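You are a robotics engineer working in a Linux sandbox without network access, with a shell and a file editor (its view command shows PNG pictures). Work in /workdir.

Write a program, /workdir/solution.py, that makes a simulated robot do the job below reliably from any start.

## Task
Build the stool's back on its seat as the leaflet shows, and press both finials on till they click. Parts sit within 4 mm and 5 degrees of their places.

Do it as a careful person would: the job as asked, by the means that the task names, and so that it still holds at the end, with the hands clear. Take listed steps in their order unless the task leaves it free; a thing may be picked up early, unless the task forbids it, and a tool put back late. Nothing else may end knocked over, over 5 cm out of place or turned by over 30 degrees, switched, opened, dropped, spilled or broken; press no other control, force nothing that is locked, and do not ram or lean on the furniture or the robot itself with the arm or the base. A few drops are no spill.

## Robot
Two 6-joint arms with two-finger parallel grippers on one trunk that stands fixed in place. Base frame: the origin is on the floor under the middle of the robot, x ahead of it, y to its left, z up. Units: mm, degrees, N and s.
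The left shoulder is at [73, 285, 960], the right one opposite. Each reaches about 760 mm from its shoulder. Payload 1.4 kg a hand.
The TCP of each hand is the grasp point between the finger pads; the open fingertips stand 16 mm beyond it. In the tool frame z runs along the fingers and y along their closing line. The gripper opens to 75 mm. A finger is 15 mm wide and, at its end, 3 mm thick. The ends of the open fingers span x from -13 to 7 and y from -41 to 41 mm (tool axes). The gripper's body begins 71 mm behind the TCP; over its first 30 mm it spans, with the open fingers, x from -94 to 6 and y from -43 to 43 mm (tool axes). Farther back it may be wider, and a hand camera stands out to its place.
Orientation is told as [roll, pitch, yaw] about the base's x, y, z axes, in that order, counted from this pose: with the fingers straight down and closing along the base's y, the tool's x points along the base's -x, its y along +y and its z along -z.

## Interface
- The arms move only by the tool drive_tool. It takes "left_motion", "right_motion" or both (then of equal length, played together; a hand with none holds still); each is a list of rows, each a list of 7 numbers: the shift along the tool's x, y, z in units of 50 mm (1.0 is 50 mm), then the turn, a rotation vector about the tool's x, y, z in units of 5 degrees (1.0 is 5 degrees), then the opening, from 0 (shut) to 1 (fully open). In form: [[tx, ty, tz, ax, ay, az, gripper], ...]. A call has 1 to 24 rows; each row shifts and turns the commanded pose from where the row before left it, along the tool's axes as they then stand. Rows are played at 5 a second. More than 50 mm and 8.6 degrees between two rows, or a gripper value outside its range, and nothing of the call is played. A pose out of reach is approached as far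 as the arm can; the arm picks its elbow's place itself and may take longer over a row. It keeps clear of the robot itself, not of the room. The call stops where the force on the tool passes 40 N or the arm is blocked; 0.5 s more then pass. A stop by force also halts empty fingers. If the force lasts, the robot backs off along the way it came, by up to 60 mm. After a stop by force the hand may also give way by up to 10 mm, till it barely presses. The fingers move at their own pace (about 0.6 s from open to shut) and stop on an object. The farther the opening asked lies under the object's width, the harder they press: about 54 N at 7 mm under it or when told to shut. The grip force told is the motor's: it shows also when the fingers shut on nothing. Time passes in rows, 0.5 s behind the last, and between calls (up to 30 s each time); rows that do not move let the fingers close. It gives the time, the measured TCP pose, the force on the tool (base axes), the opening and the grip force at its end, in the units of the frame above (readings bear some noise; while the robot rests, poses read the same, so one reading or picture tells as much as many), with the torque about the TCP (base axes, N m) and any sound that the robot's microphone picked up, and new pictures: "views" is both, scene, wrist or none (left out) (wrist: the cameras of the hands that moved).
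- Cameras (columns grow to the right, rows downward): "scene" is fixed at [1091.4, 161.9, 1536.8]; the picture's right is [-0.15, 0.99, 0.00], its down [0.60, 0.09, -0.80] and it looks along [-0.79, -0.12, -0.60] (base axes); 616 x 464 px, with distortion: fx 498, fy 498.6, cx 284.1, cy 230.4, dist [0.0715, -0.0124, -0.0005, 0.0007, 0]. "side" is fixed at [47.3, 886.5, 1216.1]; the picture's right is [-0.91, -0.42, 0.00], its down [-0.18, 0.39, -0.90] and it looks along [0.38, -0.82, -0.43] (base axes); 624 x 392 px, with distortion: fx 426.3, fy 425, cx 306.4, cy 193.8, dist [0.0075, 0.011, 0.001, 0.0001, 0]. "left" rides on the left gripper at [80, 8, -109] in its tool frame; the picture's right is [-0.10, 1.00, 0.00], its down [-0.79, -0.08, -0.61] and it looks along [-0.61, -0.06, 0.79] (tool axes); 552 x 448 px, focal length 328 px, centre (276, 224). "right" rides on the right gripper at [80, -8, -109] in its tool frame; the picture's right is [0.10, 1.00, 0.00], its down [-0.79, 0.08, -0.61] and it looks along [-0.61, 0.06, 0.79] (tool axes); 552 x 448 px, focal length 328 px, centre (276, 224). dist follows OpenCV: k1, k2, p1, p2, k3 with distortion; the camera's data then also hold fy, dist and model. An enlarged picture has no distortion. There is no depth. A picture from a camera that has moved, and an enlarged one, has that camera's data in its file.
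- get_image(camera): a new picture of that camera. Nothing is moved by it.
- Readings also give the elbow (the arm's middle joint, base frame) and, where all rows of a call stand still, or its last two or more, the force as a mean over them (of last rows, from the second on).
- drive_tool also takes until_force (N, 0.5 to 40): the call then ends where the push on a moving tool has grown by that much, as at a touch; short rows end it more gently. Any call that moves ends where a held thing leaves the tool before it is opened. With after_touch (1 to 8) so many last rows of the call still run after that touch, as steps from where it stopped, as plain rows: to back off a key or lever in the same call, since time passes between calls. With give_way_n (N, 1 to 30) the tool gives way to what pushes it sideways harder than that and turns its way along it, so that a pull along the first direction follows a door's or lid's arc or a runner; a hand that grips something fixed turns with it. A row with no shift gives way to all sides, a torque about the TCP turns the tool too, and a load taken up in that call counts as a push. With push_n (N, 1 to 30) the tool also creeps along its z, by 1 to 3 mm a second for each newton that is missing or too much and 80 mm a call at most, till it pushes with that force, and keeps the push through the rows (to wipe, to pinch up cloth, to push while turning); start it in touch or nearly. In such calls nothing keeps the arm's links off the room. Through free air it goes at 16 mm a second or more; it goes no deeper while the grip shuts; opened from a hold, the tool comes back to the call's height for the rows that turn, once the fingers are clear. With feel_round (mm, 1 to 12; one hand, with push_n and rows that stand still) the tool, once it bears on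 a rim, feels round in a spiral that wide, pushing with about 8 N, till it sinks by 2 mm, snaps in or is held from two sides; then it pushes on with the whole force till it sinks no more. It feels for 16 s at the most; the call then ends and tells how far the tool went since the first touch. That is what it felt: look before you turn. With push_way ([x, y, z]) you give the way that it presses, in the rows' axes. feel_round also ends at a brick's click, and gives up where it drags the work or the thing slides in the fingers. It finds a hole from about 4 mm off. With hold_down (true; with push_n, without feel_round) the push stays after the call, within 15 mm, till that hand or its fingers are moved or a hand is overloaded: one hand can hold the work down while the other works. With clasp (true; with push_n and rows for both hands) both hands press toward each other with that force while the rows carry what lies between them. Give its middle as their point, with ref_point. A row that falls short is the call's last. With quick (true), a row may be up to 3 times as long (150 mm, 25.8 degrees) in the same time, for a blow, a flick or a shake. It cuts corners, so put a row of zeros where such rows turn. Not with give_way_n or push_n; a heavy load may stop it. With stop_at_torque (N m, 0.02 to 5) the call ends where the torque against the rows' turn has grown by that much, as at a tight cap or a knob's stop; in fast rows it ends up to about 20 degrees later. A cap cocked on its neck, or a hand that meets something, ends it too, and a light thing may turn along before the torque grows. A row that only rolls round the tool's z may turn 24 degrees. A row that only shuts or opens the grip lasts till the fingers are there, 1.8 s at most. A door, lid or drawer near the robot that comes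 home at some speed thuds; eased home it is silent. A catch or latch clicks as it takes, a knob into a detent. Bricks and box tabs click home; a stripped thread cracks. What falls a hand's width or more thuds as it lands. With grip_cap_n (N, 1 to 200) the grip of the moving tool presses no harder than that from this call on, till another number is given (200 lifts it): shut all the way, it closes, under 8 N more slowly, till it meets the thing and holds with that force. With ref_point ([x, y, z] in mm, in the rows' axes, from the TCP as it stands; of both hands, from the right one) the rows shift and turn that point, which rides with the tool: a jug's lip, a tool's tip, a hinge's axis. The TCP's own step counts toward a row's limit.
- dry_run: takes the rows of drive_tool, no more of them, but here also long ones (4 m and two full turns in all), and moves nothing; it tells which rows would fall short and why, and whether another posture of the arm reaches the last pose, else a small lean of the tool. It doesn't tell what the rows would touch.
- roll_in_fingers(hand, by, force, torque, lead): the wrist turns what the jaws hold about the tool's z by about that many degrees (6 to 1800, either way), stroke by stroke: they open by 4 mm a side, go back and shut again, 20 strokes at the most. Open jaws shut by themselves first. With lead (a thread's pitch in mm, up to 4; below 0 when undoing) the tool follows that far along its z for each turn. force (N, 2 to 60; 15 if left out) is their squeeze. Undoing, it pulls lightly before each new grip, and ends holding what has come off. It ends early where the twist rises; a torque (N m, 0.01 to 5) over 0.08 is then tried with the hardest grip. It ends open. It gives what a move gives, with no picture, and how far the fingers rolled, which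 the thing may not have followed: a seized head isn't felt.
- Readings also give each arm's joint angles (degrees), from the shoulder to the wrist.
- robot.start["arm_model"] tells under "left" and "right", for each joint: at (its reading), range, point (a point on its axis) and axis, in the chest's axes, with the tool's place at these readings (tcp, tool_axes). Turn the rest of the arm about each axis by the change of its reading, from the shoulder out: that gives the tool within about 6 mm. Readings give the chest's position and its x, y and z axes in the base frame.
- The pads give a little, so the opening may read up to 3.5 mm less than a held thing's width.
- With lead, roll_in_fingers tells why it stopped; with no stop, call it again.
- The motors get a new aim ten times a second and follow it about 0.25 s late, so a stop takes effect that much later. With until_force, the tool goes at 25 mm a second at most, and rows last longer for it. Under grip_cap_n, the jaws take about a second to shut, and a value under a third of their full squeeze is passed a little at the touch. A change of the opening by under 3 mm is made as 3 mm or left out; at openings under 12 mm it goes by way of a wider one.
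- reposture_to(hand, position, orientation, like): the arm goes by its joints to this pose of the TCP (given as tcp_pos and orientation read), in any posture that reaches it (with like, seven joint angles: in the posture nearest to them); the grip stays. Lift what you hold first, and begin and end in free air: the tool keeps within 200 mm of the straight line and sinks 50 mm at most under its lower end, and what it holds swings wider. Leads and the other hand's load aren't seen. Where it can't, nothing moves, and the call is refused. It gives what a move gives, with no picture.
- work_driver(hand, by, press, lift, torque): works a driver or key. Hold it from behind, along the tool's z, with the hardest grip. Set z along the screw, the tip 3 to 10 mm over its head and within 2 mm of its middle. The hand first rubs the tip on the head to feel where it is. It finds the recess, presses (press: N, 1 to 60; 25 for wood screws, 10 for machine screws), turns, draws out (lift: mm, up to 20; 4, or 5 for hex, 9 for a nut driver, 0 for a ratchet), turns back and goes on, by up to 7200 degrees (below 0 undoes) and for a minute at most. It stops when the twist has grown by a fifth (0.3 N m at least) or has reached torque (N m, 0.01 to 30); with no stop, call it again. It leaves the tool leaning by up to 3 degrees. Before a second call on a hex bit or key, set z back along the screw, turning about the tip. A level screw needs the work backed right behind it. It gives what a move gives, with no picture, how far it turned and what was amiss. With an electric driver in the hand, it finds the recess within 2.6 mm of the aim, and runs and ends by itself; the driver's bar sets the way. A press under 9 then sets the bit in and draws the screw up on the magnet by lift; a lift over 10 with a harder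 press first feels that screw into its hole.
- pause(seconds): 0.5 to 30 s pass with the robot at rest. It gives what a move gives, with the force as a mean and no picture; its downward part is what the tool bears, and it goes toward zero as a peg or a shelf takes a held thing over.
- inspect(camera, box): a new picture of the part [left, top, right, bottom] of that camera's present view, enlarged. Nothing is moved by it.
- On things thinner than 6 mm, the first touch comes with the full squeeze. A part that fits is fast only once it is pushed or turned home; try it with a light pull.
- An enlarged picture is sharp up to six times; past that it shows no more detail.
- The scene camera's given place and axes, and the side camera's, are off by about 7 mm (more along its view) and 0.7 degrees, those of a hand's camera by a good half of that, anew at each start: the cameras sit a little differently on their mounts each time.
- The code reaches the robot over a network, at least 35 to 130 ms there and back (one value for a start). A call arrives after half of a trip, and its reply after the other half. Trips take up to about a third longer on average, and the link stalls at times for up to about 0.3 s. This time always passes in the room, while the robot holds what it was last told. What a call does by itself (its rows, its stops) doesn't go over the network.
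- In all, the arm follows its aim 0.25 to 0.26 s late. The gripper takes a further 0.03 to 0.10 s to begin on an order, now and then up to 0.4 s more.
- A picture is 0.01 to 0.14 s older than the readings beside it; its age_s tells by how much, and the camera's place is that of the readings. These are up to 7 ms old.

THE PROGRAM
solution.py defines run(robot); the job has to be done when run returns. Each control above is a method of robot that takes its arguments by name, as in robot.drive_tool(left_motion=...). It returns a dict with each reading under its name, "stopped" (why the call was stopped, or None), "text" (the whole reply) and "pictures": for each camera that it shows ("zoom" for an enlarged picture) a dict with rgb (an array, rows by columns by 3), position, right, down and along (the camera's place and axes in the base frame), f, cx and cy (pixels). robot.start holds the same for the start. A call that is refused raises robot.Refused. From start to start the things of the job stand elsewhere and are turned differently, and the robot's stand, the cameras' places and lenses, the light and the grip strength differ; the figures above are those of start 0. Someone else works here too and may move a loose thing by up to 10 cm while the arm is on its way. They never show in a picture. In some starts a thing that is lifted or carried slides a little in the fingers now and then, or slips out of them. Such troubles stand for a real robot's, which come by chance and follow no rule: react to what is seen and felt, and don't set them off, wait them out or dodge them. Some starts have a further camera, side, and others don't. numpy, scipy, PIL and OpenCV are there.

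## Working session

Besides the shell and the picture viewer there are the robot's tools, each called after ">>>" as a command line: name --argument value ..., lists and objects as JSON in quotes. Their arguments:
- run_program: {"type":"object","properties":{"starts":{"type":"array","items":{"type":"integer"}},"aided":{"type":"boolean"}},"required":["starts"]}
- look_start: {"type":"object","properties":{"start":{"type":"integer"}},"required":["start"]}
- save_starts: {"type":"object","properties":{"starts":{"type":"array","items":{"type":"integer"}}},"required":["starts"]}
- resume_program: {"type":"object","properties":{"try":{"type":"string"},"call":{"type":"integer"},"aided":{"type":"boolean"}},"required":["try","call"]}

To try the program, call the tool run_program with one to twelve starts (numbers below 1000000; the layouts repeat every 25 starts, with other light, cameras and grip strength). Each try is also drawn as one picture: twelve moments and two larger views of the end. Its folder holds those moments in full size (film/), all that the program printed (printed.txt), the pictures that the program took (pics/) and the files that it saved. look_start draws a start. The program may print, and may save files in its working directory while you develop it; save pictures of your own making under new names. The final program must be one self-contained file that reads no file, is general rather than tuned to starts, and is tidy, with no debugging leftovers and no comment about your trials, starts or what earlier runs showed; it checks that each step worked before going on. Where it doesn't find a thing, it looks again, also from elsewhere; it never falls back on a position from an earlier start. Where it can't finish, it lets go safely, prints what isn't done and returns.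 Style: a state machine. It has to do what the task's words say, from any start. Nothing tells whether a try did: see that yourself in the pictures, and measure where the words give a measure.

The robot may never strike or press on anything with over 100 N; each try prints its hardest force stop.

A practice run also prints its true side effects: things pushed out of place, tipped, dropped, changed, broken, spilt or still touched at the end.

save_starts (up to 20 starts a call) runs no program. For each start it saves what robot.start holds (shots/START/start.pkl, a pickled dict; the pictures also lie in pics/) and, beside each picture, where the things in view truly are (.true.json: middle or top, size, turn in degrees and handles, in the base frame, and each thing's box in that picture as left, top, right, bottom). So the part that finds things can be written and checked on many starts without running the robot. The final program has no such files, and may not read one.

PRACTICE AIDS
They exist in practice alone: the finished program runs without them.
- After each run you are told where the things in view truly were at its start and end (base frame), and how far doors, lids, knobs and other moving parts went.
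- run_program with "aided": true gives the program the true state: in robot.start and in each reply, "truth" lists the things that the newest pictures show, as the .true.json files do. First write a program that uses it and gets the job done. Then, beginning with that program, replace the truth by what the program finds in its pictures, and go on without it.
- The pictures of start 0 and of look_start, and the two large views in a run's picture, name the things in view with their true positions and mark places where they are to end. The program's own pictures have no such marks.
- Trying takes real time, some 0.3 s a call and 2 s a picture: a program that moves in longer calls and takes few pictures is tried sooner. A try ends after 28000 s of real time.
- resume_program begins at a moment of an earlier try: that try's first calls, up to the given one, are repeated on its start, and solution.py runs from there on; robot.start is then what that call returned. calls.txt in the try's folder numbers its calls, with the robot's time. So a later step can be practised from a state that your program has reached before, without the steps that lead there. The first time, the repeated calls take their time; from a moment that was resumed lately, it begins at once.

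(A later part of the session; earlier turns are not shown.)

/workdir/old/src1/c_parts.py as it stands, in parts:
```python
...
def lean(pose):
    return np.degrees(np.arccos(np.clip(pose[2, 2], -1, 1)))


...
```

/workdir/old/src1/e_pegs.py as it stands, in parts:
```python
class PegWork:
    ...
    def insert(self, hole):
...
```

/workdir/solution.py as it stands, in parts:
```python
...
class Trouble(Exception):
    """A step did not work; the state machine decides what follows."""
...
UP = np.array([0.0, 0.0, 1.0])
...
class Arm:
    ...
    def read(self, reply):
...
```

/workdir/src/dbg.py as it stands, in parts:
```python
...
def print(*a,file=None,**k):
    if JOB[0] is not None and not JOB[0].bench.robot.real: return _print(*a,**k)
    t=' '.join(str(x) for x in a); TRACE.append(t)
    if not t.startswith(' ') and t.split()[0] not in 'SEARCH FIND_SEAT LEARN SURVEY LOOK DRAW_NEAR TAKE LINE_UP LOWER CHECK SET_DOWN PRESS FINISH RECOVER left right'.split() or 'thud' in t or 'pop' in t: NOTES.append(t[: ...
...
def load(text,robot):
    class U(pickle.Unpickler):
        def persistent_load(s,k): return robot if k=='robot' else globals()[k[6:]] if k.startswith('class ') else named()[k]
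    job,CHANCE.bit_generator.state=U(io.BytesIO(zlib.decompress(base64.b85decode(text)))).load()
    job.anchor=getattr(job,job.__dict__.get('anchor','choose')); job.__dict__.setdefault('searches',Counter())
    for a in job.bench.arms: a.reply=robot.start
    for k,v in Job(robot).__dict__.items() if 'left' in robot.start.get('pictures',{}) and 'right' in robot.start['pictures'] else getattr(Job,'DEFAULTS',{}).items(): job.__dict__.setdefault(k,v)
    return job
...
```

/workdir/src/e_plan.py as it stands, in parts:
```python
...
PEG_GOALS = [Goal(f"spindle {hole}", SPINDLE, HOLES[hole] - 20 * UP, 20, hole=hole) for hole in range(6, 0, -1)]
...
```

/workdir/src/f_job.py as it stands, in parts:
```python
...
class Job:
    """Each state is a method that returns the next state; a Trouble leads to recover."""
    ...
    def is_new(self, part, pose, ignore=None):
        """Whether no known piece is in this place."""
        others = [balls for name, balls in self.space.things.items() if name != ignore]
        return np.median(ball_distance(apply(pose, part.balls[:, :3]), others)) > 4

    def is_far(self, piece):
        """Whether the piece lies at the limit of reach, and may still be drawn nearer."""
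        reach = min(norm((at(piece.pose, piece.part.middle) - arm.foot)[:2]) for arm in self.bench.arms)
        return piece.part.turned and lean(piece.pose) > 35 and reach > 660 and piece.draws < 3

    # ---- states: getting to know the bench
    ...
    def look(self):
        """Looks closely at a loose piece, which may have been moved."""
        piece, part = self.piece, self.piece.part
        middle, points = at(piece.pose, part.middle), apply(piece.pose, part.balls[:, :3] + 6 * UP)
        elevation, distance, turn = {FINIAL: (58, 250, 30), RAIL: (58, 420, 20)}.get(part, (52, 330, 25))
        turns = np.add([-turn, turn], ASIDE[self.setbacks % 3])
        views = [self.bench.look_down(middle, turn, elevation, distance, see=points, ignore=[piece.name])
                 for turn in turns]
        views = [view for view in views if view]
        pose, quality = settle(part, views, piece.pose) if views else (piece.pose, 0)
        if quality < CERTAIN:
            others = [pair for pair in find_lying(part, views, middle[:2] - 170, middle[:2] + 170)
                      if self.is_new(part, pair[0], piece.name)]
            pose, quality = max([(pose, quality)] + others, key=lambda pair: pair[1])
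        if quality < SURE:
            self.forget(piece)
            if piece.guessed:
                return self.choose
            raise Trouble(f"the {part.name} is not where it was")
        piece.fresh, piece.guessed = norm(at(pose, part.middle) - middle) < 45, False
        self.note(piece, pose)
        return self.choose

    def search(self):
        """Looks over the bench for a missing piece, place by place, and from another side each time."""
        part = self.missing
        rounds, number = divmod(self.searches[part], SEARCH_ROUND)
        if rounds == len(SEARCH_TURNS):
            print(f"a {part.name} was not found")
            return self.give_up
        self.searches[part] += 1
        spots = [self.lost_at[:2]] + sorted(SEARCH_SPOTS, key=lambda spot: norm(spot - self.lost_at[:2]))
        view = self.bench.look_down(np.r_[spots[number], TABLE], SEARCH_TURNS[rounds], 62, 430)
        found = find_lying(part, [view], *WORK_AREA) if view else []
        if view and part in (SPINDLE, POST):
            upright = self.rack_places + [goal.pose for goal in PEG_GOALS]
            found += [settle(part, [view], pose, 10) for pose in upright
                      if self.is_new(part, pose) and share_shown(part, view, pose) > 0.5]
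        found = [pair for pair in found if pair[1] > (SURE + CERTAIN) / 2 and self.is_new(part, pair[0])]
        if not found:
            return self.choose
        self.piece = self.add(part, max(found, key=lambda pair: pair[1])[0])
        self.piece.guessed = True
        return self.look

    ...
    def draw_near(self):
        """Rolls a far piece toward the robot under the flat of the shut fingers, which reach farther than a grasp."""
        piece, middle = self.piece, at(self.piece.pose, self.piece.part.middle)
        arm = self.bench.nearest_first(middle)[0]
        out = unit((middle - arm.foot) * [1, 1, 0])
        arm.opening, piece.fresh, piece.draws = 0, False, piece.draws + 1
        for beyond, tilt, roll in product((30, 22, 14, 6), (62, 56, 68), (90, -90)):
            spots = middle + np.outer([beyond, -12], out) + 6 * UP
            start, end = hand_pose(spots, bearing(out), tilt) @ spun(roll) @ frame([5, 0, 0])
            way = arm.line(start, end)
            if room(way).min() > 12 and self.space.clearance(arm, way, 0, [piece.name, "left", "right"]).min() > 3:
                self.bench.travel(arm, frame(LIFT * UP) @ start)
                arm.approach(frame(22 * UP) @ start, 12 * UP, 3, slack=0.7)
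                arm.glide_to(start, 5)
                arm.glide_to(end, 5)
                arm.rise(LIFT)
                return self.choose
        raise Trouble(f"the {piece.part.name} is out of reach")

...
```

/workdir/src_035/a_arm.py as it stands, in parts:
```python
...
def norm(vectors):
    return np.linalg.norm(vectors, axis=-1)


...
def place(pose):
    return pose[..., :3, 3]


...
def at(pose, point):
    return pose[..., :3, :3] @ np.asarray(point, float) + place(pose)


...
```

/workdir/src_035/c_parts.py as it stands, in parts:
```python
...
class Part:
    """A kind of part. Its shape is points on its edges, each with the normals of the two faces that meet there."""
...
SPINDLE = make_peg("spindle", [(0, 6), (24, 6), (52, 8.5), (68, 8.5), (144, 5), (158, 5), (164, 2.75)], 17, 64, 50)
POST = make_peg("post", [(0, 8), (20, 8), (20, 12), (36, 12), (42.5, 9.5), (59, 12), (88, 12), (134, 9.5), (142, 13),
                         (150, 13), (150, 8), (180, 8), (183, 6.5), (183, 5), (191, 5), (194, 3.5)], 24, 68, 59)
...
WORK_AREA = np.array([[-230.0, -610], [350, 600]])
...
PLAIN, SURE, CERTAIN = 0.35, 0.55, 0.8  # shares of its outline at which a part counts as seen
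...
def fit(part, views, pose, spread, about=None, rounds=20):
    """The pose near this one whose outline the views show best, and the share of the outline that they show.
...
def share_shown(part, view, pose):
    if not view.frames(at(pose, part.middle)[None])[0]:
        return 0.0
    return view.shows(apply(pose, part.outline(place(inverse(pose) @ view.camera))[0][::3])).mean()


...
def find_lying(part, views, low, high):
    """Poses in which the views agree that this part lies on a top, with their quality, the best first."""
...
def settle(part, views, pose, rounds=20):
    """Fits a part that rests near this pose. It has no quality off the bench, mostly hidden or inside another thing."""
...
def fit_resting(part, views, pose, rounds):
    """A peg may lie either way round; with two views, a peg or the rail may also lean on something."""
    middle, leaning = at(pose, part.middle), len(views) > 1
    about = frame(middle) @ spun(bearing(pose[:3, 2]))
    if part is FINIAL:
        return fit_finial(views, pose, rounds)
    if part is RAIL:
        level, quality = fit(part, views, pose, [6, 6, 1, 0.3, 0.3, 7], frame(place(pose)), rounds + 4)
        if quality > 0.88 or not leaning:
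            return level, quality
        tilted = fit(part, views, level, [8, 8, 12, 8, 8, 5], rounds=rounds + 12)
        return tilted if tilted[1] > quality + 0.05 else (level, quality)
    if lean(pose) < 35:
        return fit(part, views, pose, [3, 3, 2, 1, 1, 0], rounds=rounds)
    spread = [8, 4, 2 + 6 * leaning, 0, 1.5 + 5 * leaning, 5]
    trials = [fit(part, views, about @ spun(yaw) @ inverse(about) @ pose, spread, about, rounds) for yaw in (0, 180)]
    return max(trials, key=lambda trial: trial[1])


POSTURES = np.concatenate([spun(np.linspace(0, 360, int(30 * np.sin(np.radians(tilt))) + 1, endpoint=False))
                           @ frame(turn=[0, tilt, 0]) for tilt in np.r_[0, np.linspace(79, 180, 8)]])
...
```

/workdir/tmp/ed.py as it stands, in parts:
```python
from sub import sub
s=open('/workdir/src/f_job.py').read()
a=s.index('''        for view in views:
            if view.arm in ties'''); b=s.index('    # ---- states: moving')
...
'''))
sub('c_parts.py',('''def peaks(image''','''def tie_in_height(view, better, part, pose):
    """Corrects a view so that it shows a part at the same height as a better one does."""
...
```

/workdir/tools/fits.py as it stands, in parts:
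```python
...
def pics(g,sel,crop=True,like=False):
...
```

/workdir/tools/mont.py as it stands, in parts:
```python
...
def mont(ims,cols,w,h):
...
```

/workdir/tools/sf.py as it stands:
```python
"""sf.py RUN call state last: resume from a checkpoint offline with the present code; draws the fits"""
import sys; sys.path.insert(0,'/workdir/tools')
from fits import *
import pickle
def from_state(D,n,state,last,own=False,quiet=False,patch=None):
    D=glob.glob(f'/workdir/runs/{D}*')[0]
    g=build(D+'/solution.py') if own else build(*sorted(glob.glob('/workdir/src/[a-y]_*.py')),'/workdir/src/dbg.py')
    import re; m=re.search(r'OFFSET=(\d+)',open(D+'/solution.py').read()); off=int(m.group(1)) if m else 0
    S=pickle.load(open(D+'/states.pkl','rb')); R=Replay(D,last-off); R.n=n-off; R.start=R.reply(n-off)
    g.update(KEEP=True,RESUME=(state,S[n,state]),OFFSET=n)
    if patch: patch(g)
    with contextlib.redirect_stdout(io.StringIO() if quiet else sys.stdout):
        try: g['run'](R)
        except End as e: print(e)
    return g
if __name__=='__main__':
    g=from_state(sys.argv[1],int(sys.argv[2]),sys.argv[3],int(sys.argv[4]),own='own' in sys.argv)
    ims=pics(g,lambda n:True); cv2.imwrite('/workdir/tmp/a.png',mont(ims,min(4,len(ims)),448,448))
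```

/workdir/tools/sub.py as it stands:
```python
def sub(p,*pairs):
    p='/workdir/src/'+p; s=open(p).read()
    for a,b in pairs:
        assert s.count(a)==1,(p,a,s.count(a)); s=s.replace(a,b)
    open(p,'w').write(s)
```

```bash
cd /workdir; cp -r src src_038; PYTHONPATH=tools python - <<'E'
from sub import sub
sub('c_parts.py',
('''    if lean(pose) < 35:
        return fit(part, views, pose, [3, 3, 2, 1, 1, 0], rounds=rounds)
''','''    if lean(pose) < 35:  # the views may disagree by some millimetres, so each judges by itself
        pose = fit(part, views, pose, [3, 3, 2, 1, 1, 0], rounds=rounds)[0]
        views = [view for view in views if share_shown(part, view, pose) > 0.4] or views
        return pose, np.mean([fit(part, [view], pose, [2, 2, 1, 0.3, 0.3, 0], rounds=10)[1] for view in views])
'''))
sub('f_job.py',
('''    def is_far(self, piece):
        """Whether the piece lies at the limit of reach, and may still be drawn nearer."""
        reach = min(norm((at(piece.pose, piece.part.middle) - arm.foot)[:2]) for arm in self.bench.arms)
        return piece.part.turned and lean(piece.pose) > 35 and reach > 660 and piece.draws < 3
''','''    def find_new(self, part, views, low, high, ignore=None):
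        """Poses between two corners in which the views show such a part that is not known yet, with their quality."""
        found = find_lying(part, views, low, high)
        if part in (SPINDLE, POST):  # in one view alone, a standing peg may look like a lying one
            found = [settle(part, views, pose, 10) for pose, _ in found] if len(views) > 1 else found
            found += [settle(part, views, pose, 10) for pose in self.rack_places + [goal.pose for goal in PEG_GOALS]
                      if (low < place(pose)[:2]).all() and (place(pose)[:2] < high).all()
                      and self.is_new(part, pose, ignore) and share_shown(part, views[0], pose) > 0.5]
        return [pair for pair in found if self.is_new(part, pair[0], ignore)]

    def is_far(self, piece):
        """Whether the piece lies at the limit of reach, and may still be drawn nearer."""
        reach = min(norm((at(piece.pose, piece.part.middle) - arm.foot)[:2]) for arm in self.bench.arms)
        return piece.part.turned and lean(piece.pose) > 35 and reach > 660 and piece.draws < 4 + 2 * self.setbacks
'''),
('''        if quality < CERTAIN:
            others = [pair for pair in find_lying(part, views, middle[:2] - 170, middle[:2] + 170)
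                      if self.is_new(part, pair[0], piece.name)]
''','''        if views and quality < CERTAIN:
            others = self.find_new(part, views, middle[:2] - 170, middle[:2] + 170, piece.name)
'''),
('''        found = find_lying(part, [view], *WORK_AREA) if view else []
        if view and part in (SPINDLE, POST):
            upright = self.rack_places + [goal.pose for goal in PEG_GOALS]
            found += [settle(part, [view], pose, 10) for pose in upright
                      if self.is_new(part, pose) and share_shown(part, view, pose) > 0.5]
        found = [pair for pair in found if pair[1] > (SURE + CERTAIN) / 2 and self.is_new(part, pair[0])]
''','''        found = self.find_new(part, [view], *WORK_AREA) if view else []
        found = [pair for pair in found if pair[1] > (SURE + CERTAIN) / 2]
'''))
E
cat > tmp/r.py <<'E'
import sys,time; sys.path.insert(0,'/workdir/tools')
from sf import *
import pickle
S=pickle.load(open('runs/038_start334/states.pkl','rb')); keys=sorted(S)
for i,(n,st) in enumerate(keys[:-1]):
    if st in('look','search') and n<int(sys.argv[2]) and n>=int(sys.argv[1]):
        def patch(g):
            f=g['Job'].find_new
            def fn(s,*a):
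                r=f(s,*a); print('    new',[(g['at'](p,a[0].middle).round().tolist(),round(float(g['lean'](p))),round(float(q),2)) for p,q in r]); return r
            g['Job'].find_new=fn
            no=g['Job'].note
            def note(s,p,pose): print('    note',g['at'](pose,p.part.middle),'lean %.0f'%g['lean'](pose),'fresh',p.fresh); no(s,p,pose)
            g['Job'].note=note
            g['STOP_AT']=lambda s,name: s.bench.robot.n>n
        t=time.time(); from_state('038_start334',n,st,keys[i+1][0],patch=patch); print('    %.0f s'%(time.time()-t))
E
python tmp/r.py 278 395 2>&1 | grep -v -E "^ +fit|^$|^END" | cut -c1-220
```

```text
LOOK #278 t=0 
    new [([231.0, -269.0, -21.0], 106, 0.43), ([267.0, -275.0, -15.0], 90, 0.41), ([241.0, -145.0, -13.0], 73, 0.39), ([175.0, -207.0, 36.0], 89, 0.41), ([104.0, -395.0, 70.0], 1, 0.14), ([122.0, -255.0, 74.0], 1, 0.63),
    note [ 121.6 -255.4   73.9] lean 1 fresh True
    8 s
LOOK #284 t=0 
    new [([120.0, -253.0, 73.0], 0, 0.58), ([106.0, -317.0, 73.0], 2, 0.1)]
    note [ 119.9 -253.2   73. ] lean 0 fresh False
    3 s
SEARCH #291 t=0 
    new [([223.0, -211.0, -17.0], 91, 0.71), ([225.0, -211.0, -16.0], 93, 0.71), ([108.0, -402.0, 76.0], 1, 0.16), ([122.0, -255.0, 72.0], 1, 0.42), ([105.0, -312.0, 74.0], 3, 0.11)]
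    note [ 223.1 -211.3  -17. ] lean 91 fresh False
LOOK #294 t=616 
    3 s
LOOK #294 t=0 
    new [([285.0, -239.0, -19.0], 93, 0.31), ([124.0, -252.0, 71.0], 1, 0.41), ([111.0, -333.0, 80.0], 1, 0.0)]
    4 s
LOOK #304 t=0 
    new [([273.0, -52.0, -1.0], 96, 0.44), ([119.0, -246.0, 70.0], 5, 0.39), ([112.0, -313.0, 70.0], 2, 0.12)]
the post is not where it was
RECOVER #310 t=645 
    4 s
LOOK #310 t=0 
    new []
the post is not where it was
RECOVER #318 t=663 
    2 s
SEARCH #319 t=0 
    new []
    2 s
SEARCH #322 t=0 
    new [([155.0, -314.0, 11.0], 89, 0.6)]
    1 s
SEARCH #325 t=0 
    new [([211.0, -158.0, -17.0], 91, 0.62), ([184.0, -184.0, -17.0], 90, 0.58), ([116.0, -249.0, 80.0], 4, 0.54), ([112.0, -320.0, 75.0], 0, 0.13), ([39.0, -248.0, 76.0], 2, 0.01), ([42.0, -121.0, 80.0], 1, 0.06)]
    3 s
SEARCH #328 t=0 
    new [([117.0, -392.0, 76.0], 0, 0.0), ([-24.0, -253.0, 77.0], 0, 0.0), ([121.0, -322.0, 76.0], 1, 0.02), ([46.0, -327.0, 80.0], 1, 0.02), ([45.0, -254.0, 76.0], 0, 0.0)]
    4 s
SEARCH #331 t=0 
    new [([302.0, -172.0, -20.0], 82, 0.87), ([275.0, -183.0, -17.0], 87, 0.82), ([210.0, -215.0, -17.0], 91, 0.69), ([120.0, -395.0, 77.0], 1, 0.0), ([120.0, -242.0, 76.0], 6, 0.76), ([-28.0, -250.0, 76.0], 1, 0.0), ([5
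    note [ 301.9 -172.1  -19.7] lean 82 fresh False
LOOK #334 t=694 
    5 s
LOOK #334 t=0 
    new []
    3 s
SEARCH #340 t=0 
    new [([320.0, -412.0, -14.0], 93, 0.6), ([131.0, -389.0, 81.0], 1, 0.12), ([129.0, -243.0, 76.0], 6, 0.67), ([46.0, -393.0, 77.0], 0, 0.0), ([-25.0, -324.0, 77.0], 0, 0.0), ([118.0, -324.0, 78.0], 0, 0.0), ([45.0, -3
    5 s
LOOK #343 t=0 
    new [([226.0, -243.0, -14.0], 101, 0.5), ([253.0, -241.0, -13.0], 86, 0.48), ([225.0, -129.0, 1.0], 73, 0.41), ([228.0, -126.0, -2.0], 75, 0.39), ([103.0, -387.0, 67.0], 1, 0.27), ([121.0, -245.0, 78.0], 5, 0.6), ([4
    note [ 124.7 -240.9   71.1] lean 8 fresh True
    7 s
LOOK #349 t=0 
    new [([121.0, -248.0, 71.0], 1, 0.36), ([98.0, -331.0, 74.0], 1, 0.0)]
the post is not where it was
RECOVER #355 t=738 
    4 s
SEARCH #356 t=0 
    new [([203.0, -187.0, -16.0], 90, 0.63), ([210.0, -183.0, -15.0], 93, 0.61), ([110.0, -254.0, 73.0], 7, 0.36), ([114.0, -316.0, 76.0], 1, 0.1)]
    3 s
SEARCH #359 t=0 
    new [([215.0, -214.0, -15.0], 89, 0.75), ([221.0, -212.0, -15.0], 93, 0.71), ([224.0, -210.0, -18.0], 93, 0.69), ([111.0, -395.0, 73.0], 1, 0.21), ([119.0, -239.0, 75.0], 3, 0.44), ([116.0, -312.0, 76.0], 1, 0.06), (
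    note [ 214.8 -213.8  -15.5] lean 89 fresh False
LOOK #362 t=753 
    3 s
LOOK #362 t=0 
    new [([282.0, -169.0, -16.0], 86, 0.36), ([285.0, -168.0, -20.0], 87, 0.38), ([283.0, -168.0, -18.0], 87, 0.36), ([115.0, -249.0, 75.0], 5, 0.37), ([109.0, -318.0, 79.0], 0, 0.12)]
    5 s
LOOK #368 t=0 
    new []
the post is not where it was
RECOVER #374 t=777 
    2 s
SEARCH #375 t=0 
    new [([111.0, -266.0, 77.0], 2, 0.33)]
    2 s
SEARCH #378 t=0 
    new [([162.0, -254.0, -19.0], 88, 0.72), ([175.0, -256.0, -17.0], 88, 0.63), ([111.0, -402.0, 78.0], 3, 0.0), ([121.0, -255.0, 77.0], 1, 0.2), ([112.0, -317.0, 74.0], 2, 0.07)]
    note [ 162.1 -253.8  -18.7] lean 88 fresh False
LOOK #381 t=792 
    2 s
LOOK #381 t=0 
    new [([350.0, -188.0, -2.0], 86, 0.55), ([326.0, -190.0, -8.0], 98, 0.46), ([122.0, -398.0, 78.0], 1, 0.02), ([120.0, -269.0, 71.0], 5, 0.6), ([40.0, -321.0, 74.0], 2, 0.08), ([49.0, -250.0, 79.0], 1, 0.01)]
    note [ 120.3 -269.2   70.9] lean 5 fresh False
    5 s
LOOK #387 t=0 
    new []
the post is not where it was
RECOVER #393 t=814 
    2 s
SEARCH #394 t=0 
    new [([244.0, -470.0, -15.0], 92, 0.71), ([110.0, -269.0, 75.0], 0, 0.31), ([110.0, -319.0, 71.0], 0, 0.18)]
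    note [ 244.2 -470.2  -14.9] lean 92 fresh False
LOOK #397 t=822 
    3 s
```

```bash
cd /workdir; rm -f tmp/a.png; cat > tmp/r2.py <<'E'
import sys,time; sys.path.insert(0,'/workdir/tools')
from sf import *
ims=[]
for n,st,last in((278,'look',284),(291,'search',294),(294,'look',300)):
    def patch(g): g['KEEP']=2; g['STOP_AT']=lambda s,name: s.bench.robot.n>n
    g=from_state('038_start334',n,st,last,patch=patch,quiet=True)
    F=[f for f in g['FITS'] if g['lean'](f[3][0])<20 and len(f[1])==1 and np.linalg.norm(f[3][0][:2,3]-[122,-252])<25]
    g['FITS']=F[-2:]; ims+=pics(g,lambda n:True)
    for f in F: print(n,f[3][0][:3,3].round(1),round(f[3][1],2))
    if n==278: ims+=pics(g,lambda n:True,like=True)
cv2.imwrite('/workdir/tmp/a.png',mont(ims,4,448,448))
E
python tmp/r2.py
```

```text
278 [ 128.3 -256.7  -27.9] 0.51
278 [ 124.1 -254.4  -29.7] 0.71
278 [ 125.3 -256.1  -25.5] 0.54
278 [ 123.1 -255.4  -27.2] 0.72
291 [ 121.2 -256.8  -27.4] 0.42
291 [ 121.4 -257.2  -27.9] 0.42
294 [ 126.9 -251.3  -30. ] 0.42
294 [ 124.1 -249.4  -29.2] 0.4
```

View /workdir/tmp/a.png

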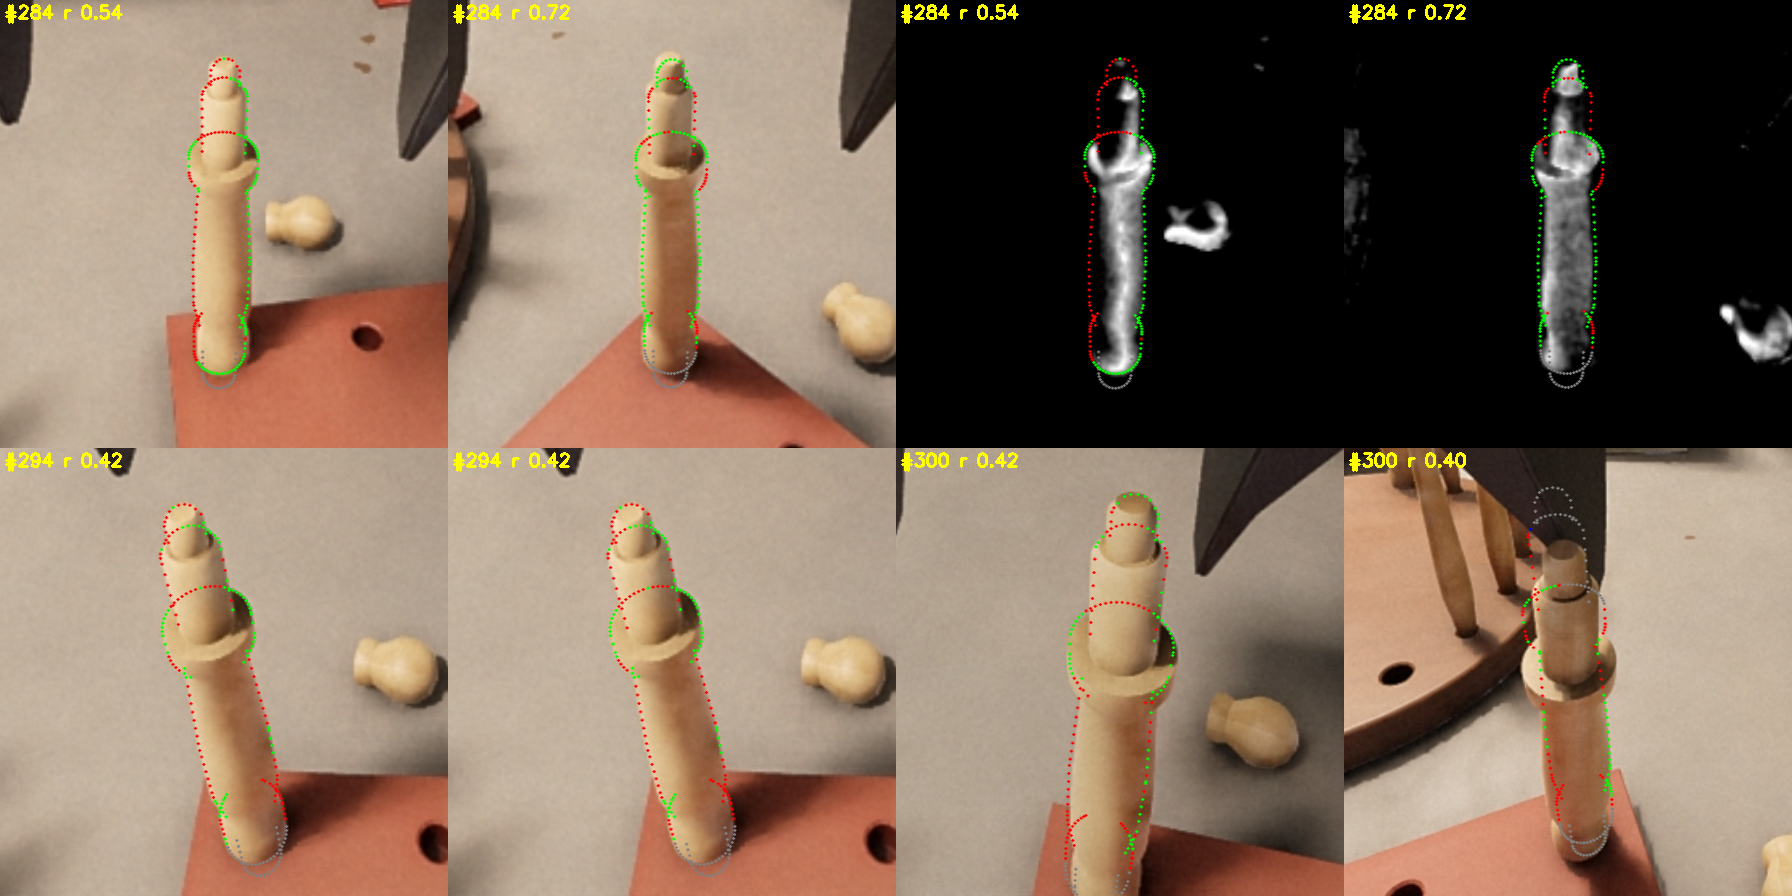

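```bash
cd /workdir; PYTHONPATH=tools python - <<'E'
from sub import sub
sub('c_parts.py',
('''    if lean(pose) < 35:  # the views may disagree by some millimetres, so each judges by itself
        pose = fit(part, views, pose, [3, 3, 2, 1, 1, 0], rounds=rounds)[0]
        views = [view for view in views if share_shown(part, view, pose) > 0.4] or views
        return pose, np.mean([fit(part, [view], pose, [2, 2, 1, 0.3, 0.3, 0], rounds=10)[1] for view in views])
''','''    if lean(pose) < 35:
        return fit_standing(part, views, pose, rounds)
'''),
('''POSTURES = np.conc''','''def fit_standing(peg, views, pose, rounds):
    """Seen from above, a peg shines. The views may disagree by some millimetres, so each one judges by itself."""
    shape = Part(peg.name, "glossy", peg.edges, peg.balls)
    pose = fit(shape, views, pose, [3, 3, 2, 1, 1, 0], rounds=rounds)[0]
    views = [view for view in views if share_shown(peg, view, pose) > 0.4] or views
    return pose, np.mean([fit(shape, [view], pose, [2, 2, 1, 0.3, 0.3, 0], rounds=10)[1] for view in views])


POSTURES = np.conc'''))
E
python tmp/r.py 278 395 2>&1 | grep -v -E "^ +fit|^$|^END" | cut -c1-260
```

```text
LOOK #278 t=0 
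    note [ 120.5 -255.3   75.9] lean 0 fresh True
    2 s
LOOK #284 t=0 
    new [([120.0, -255.0, 74.0], 1, 0.74), ([105.0, -317.0, 73.0], 2, 0.09)]
    note [ 119.5 -254.5   73.7] lean 1 fresh False
    3 s
SEARCH #291 t=0 
    new [([223.0, -211.0, -17.0], 91, 0.71), ([225.0, -211.0, -16.0], 93, 0.71), ([106.0, -401.0, 77.0], 2, 0.18), ([121.0, -254.0, 74.0], 1, 0.69), ([117.0, -310.0, 76.0], 2, 0.13)]
    note [ 223.1 -211.3  -17. ] lean 91 fresh False
LOOK #294 t=616 
    2 s
LOOK #294 t=0 
    new [([285.0, -239.0, -19.0], 93, 0.31), ([123.0, -253.0, 71.0], 1, 0.6), ([111.0, -322.0, 79.0], 1, 0.0)]
    note [ 123.2 -253.2   71.3] lean 1 fresh False
    4 s
LOOK #304 t=0 
    new [([273.0, -52.0, -1.0], 96, 0.44), ([117.0, -248.0, 72.0], 4, 0.29), ([114.0, -320.0, 76.0], 1, 0.06)]
the post is not where it was
RECOVER #310 t=645 
    4 s
LOOK #310 t=0 
    new []
the post is not where it was
RECOVER #318 t=663 
    2 s
SEARCH #319 t=0 
    new []
    2 s
SEARCH #322 t=0 
    new [([155.0, -314.0, 11.0], 89, 0.6)]
    1 s
SEARCH #325 t=0 
    new [([211.0, -158.0, -17.0], 91, 0.62), ([184.0, -184.0, -17.0], 90, 0.58), ([119.0, -244.0, 84.0], 6, 0.7), ([114.0, -318.0, 75.0], 1, 0.17), ([40.0, -245.0, 77.0], 0, 0.02), ([40.0, -120.0, 81.0], 2, 0.04)]
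    note [ 119.2 -243.8   84.5] lean 6 fresh False
LOOK #328 t=681 
    3 s
SEARCH #328 t=0 
    new [([117.0, -392.0, 76.0], 0, 0.0), ([-24.0, -253.0, 77.0], 0, 0.0), ([121.0, -322.0, 77.0], 0, 0.03), ([47.0, -325.0, 79.0], 0, 0.01), ([45.0, -254.0, 76.0], 0, 0.0)]
    3 s
SEARCH #331 t=0 
    new [([302.0, -172.0, -20.0], 82, 0.87), ([275.0, -183.0, -17.0], 87, 0.82), ([210.0, -215.0, -17.0], 91, 0.69), ([120.0, -395.0, 77.0], 1, 0.0), ([120.0, -241.0, 77.0], 7, 0.88), ([-28.0, -250.0, 76.0], 1, 0.0), ([51.0, -398.0, 78.0], 0, 0.09), ([-24.0, -
    note [ 119.6 -241.1   77.1] lean 7 fresh False
LOOK #334 t=694 
    4 s
LOOK #334 t=0 
    new []
    3 s
SEARCH #340 t=0 
    new [([320.0, -412.0, -14.0], 93, 0.6), ([128.0, -386.0, 79.0], 1, 0.1), ([128.0, -241.0, 75.0], 7, 0.87), ([46.0, -393.0, 77.0], 0, 0.0), ([-25.0, -324.0, 77.0], 0, 0.0), ([118.0, -324.0, 78.0], 0, 0.0), ([45.0, -326.0, 78.0], 1, 0.0), ([37.0, -258.0, 74.
    note [ 127.7 -240.5   75.2] lean 7 fresh False
LOOK #343 t=713 
    5 s
LOOK #343 t=0 
    note [ 124.2 -241.    74.2] lean 9 fresh True
    1 s
LOOK #349 t=0 
    new [([122.0, -241.0, 77.0], 3, 0.57), ([97.0, -327.0, 75.0], 1, 0.0)]
    note [ 122.5 -241.1   77.2] lean 3 fresh False
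    4 s
SEARCH #356 t=0 
    new [([203.0, -187.0, -16.0], 90, 0.63), ([210.0, -183.0, -15.0], 93, 0.61), ([108.0, -240.0, 79.0], 2, 0.36), ([115.0, -312.0, 76.0], 2, 0.08)]
    3 s
SEARCH #359 t=0 
    new [([215.0, -214.0, -15.0], 89, 0.75), ([221.0, -212.0, -15.0], 93, 0.71), ([224.0, -210.0, -18.0], 93, 0.69), ([110.0, -394.0, 74.0], 1, 0.23), ([119.0, -240.0, 76.0], 6, 0.67), ([110.0, -327.0, 76.0], 1, 0.0), ([56.0, -121.0, 82.0], 1, 0.35)]
    note [ 214.8 -213.8  -15.5] lean 89 fresh False
LOOK #362 t=753 
    3 s
LOOK #362 t=0 
    new [([282.0, -169.0, -16.0], 86, 0.36), ([285.0, -168.0, -20.0], 87, 0.38), ([283.0, -168.0, -18.0], 87, 0.36), ([115.0, -250.0, 77.0], 4, 0.35), ([109.0, -320.0, 75.0], 2, 0.08)]
    5 s
LOOK #368 t=0 
    new []
the post is not where it was
RECOVER #374 t=777 
    3 s
SEARCH #375 t=0 
    new [([111.0, -268.0, 83.0], 6, 0.76)]
    note [ 111.1 -267.8   83.1] lean 6 fresh False
LOOK #378 t=786 
    2 s
SEARCH #378 t=0 
    new [([162.0, -254.0, -19.0], 88, 0.72), ([175.0, -256.0, -17.0], 88, 0.63), ([111.0, -402.0, 78.0], 3, 0.0), ([121.0, -263.0, 75.0], 4, 0.38), ([113.0, -314.0, 75.0], 1, 0.07)]
    note [ 162.1 -253.8  -18.7] lean 88 fresh False
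LOOK #381 t=792 
    2 s
LOOK #381 t=0 
    new [([350.0, -188.0, -2.0], 86, 0.55), ([326.0, -190.0, -8.0], 98, 0.46), ([119.0, -397.0, 79.0], 2, 0.02), ([119.0, -264.0, 76.0], 4, 0.59), ([38.0, -320.0, 76.0], 1, 0.07), ([50.0, -251.0, 77.0], 0, 0.02)]
    note [ 119.3 -263.6   75.9] lean 4 fresh False
    6 s
LOOK #387 t=0 
    new []
the post is not where it was
RECOVER #393 t=814 
    2 s
SEARCH #394 t=0 
    new [([244.0, -470.0, -15.0], 92, 0.71), ([115.0, -266.0, 75.0], 7, 0.87), ([111.0, -321.0, 70.0], 1, 0.2)]
    note [ 115.1 -265.6   75.3] lean 7 fresh False
LOOK #397 t=822 
    3 s
```

```bash
cd /workdir; PYTHONPATH=tools python - <<'E'
from sub import sub
sub('f_job.py',('spots = middle + np.outer([beyond, -12], out) + 6 * UP','spots = middle + np.outer([beyond, -12], out) + np.outer([5, 1], UP)'))
E
cat > dev/inject.py <<'E'

_ll=Job.last_look; _inj=np.random.default_rng(); _cnt=[0]
def last_look(s):
    if s.piece.racked and s.piece.surveyed and _cnt[0]<2 and _inj.random()<0.2:
        _cnt[0]+=1; raise Trouble('INJECTED '+s.piece.name)
    return _ll(s)
Job.last_look=last_look
E
sh tools/b.sh dev/inject.py; python -c "import ast;ast.parse(open('solution.py').read())"; awk 'length>120' src/[a-y]_*.py
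```

```text
(no output)
```

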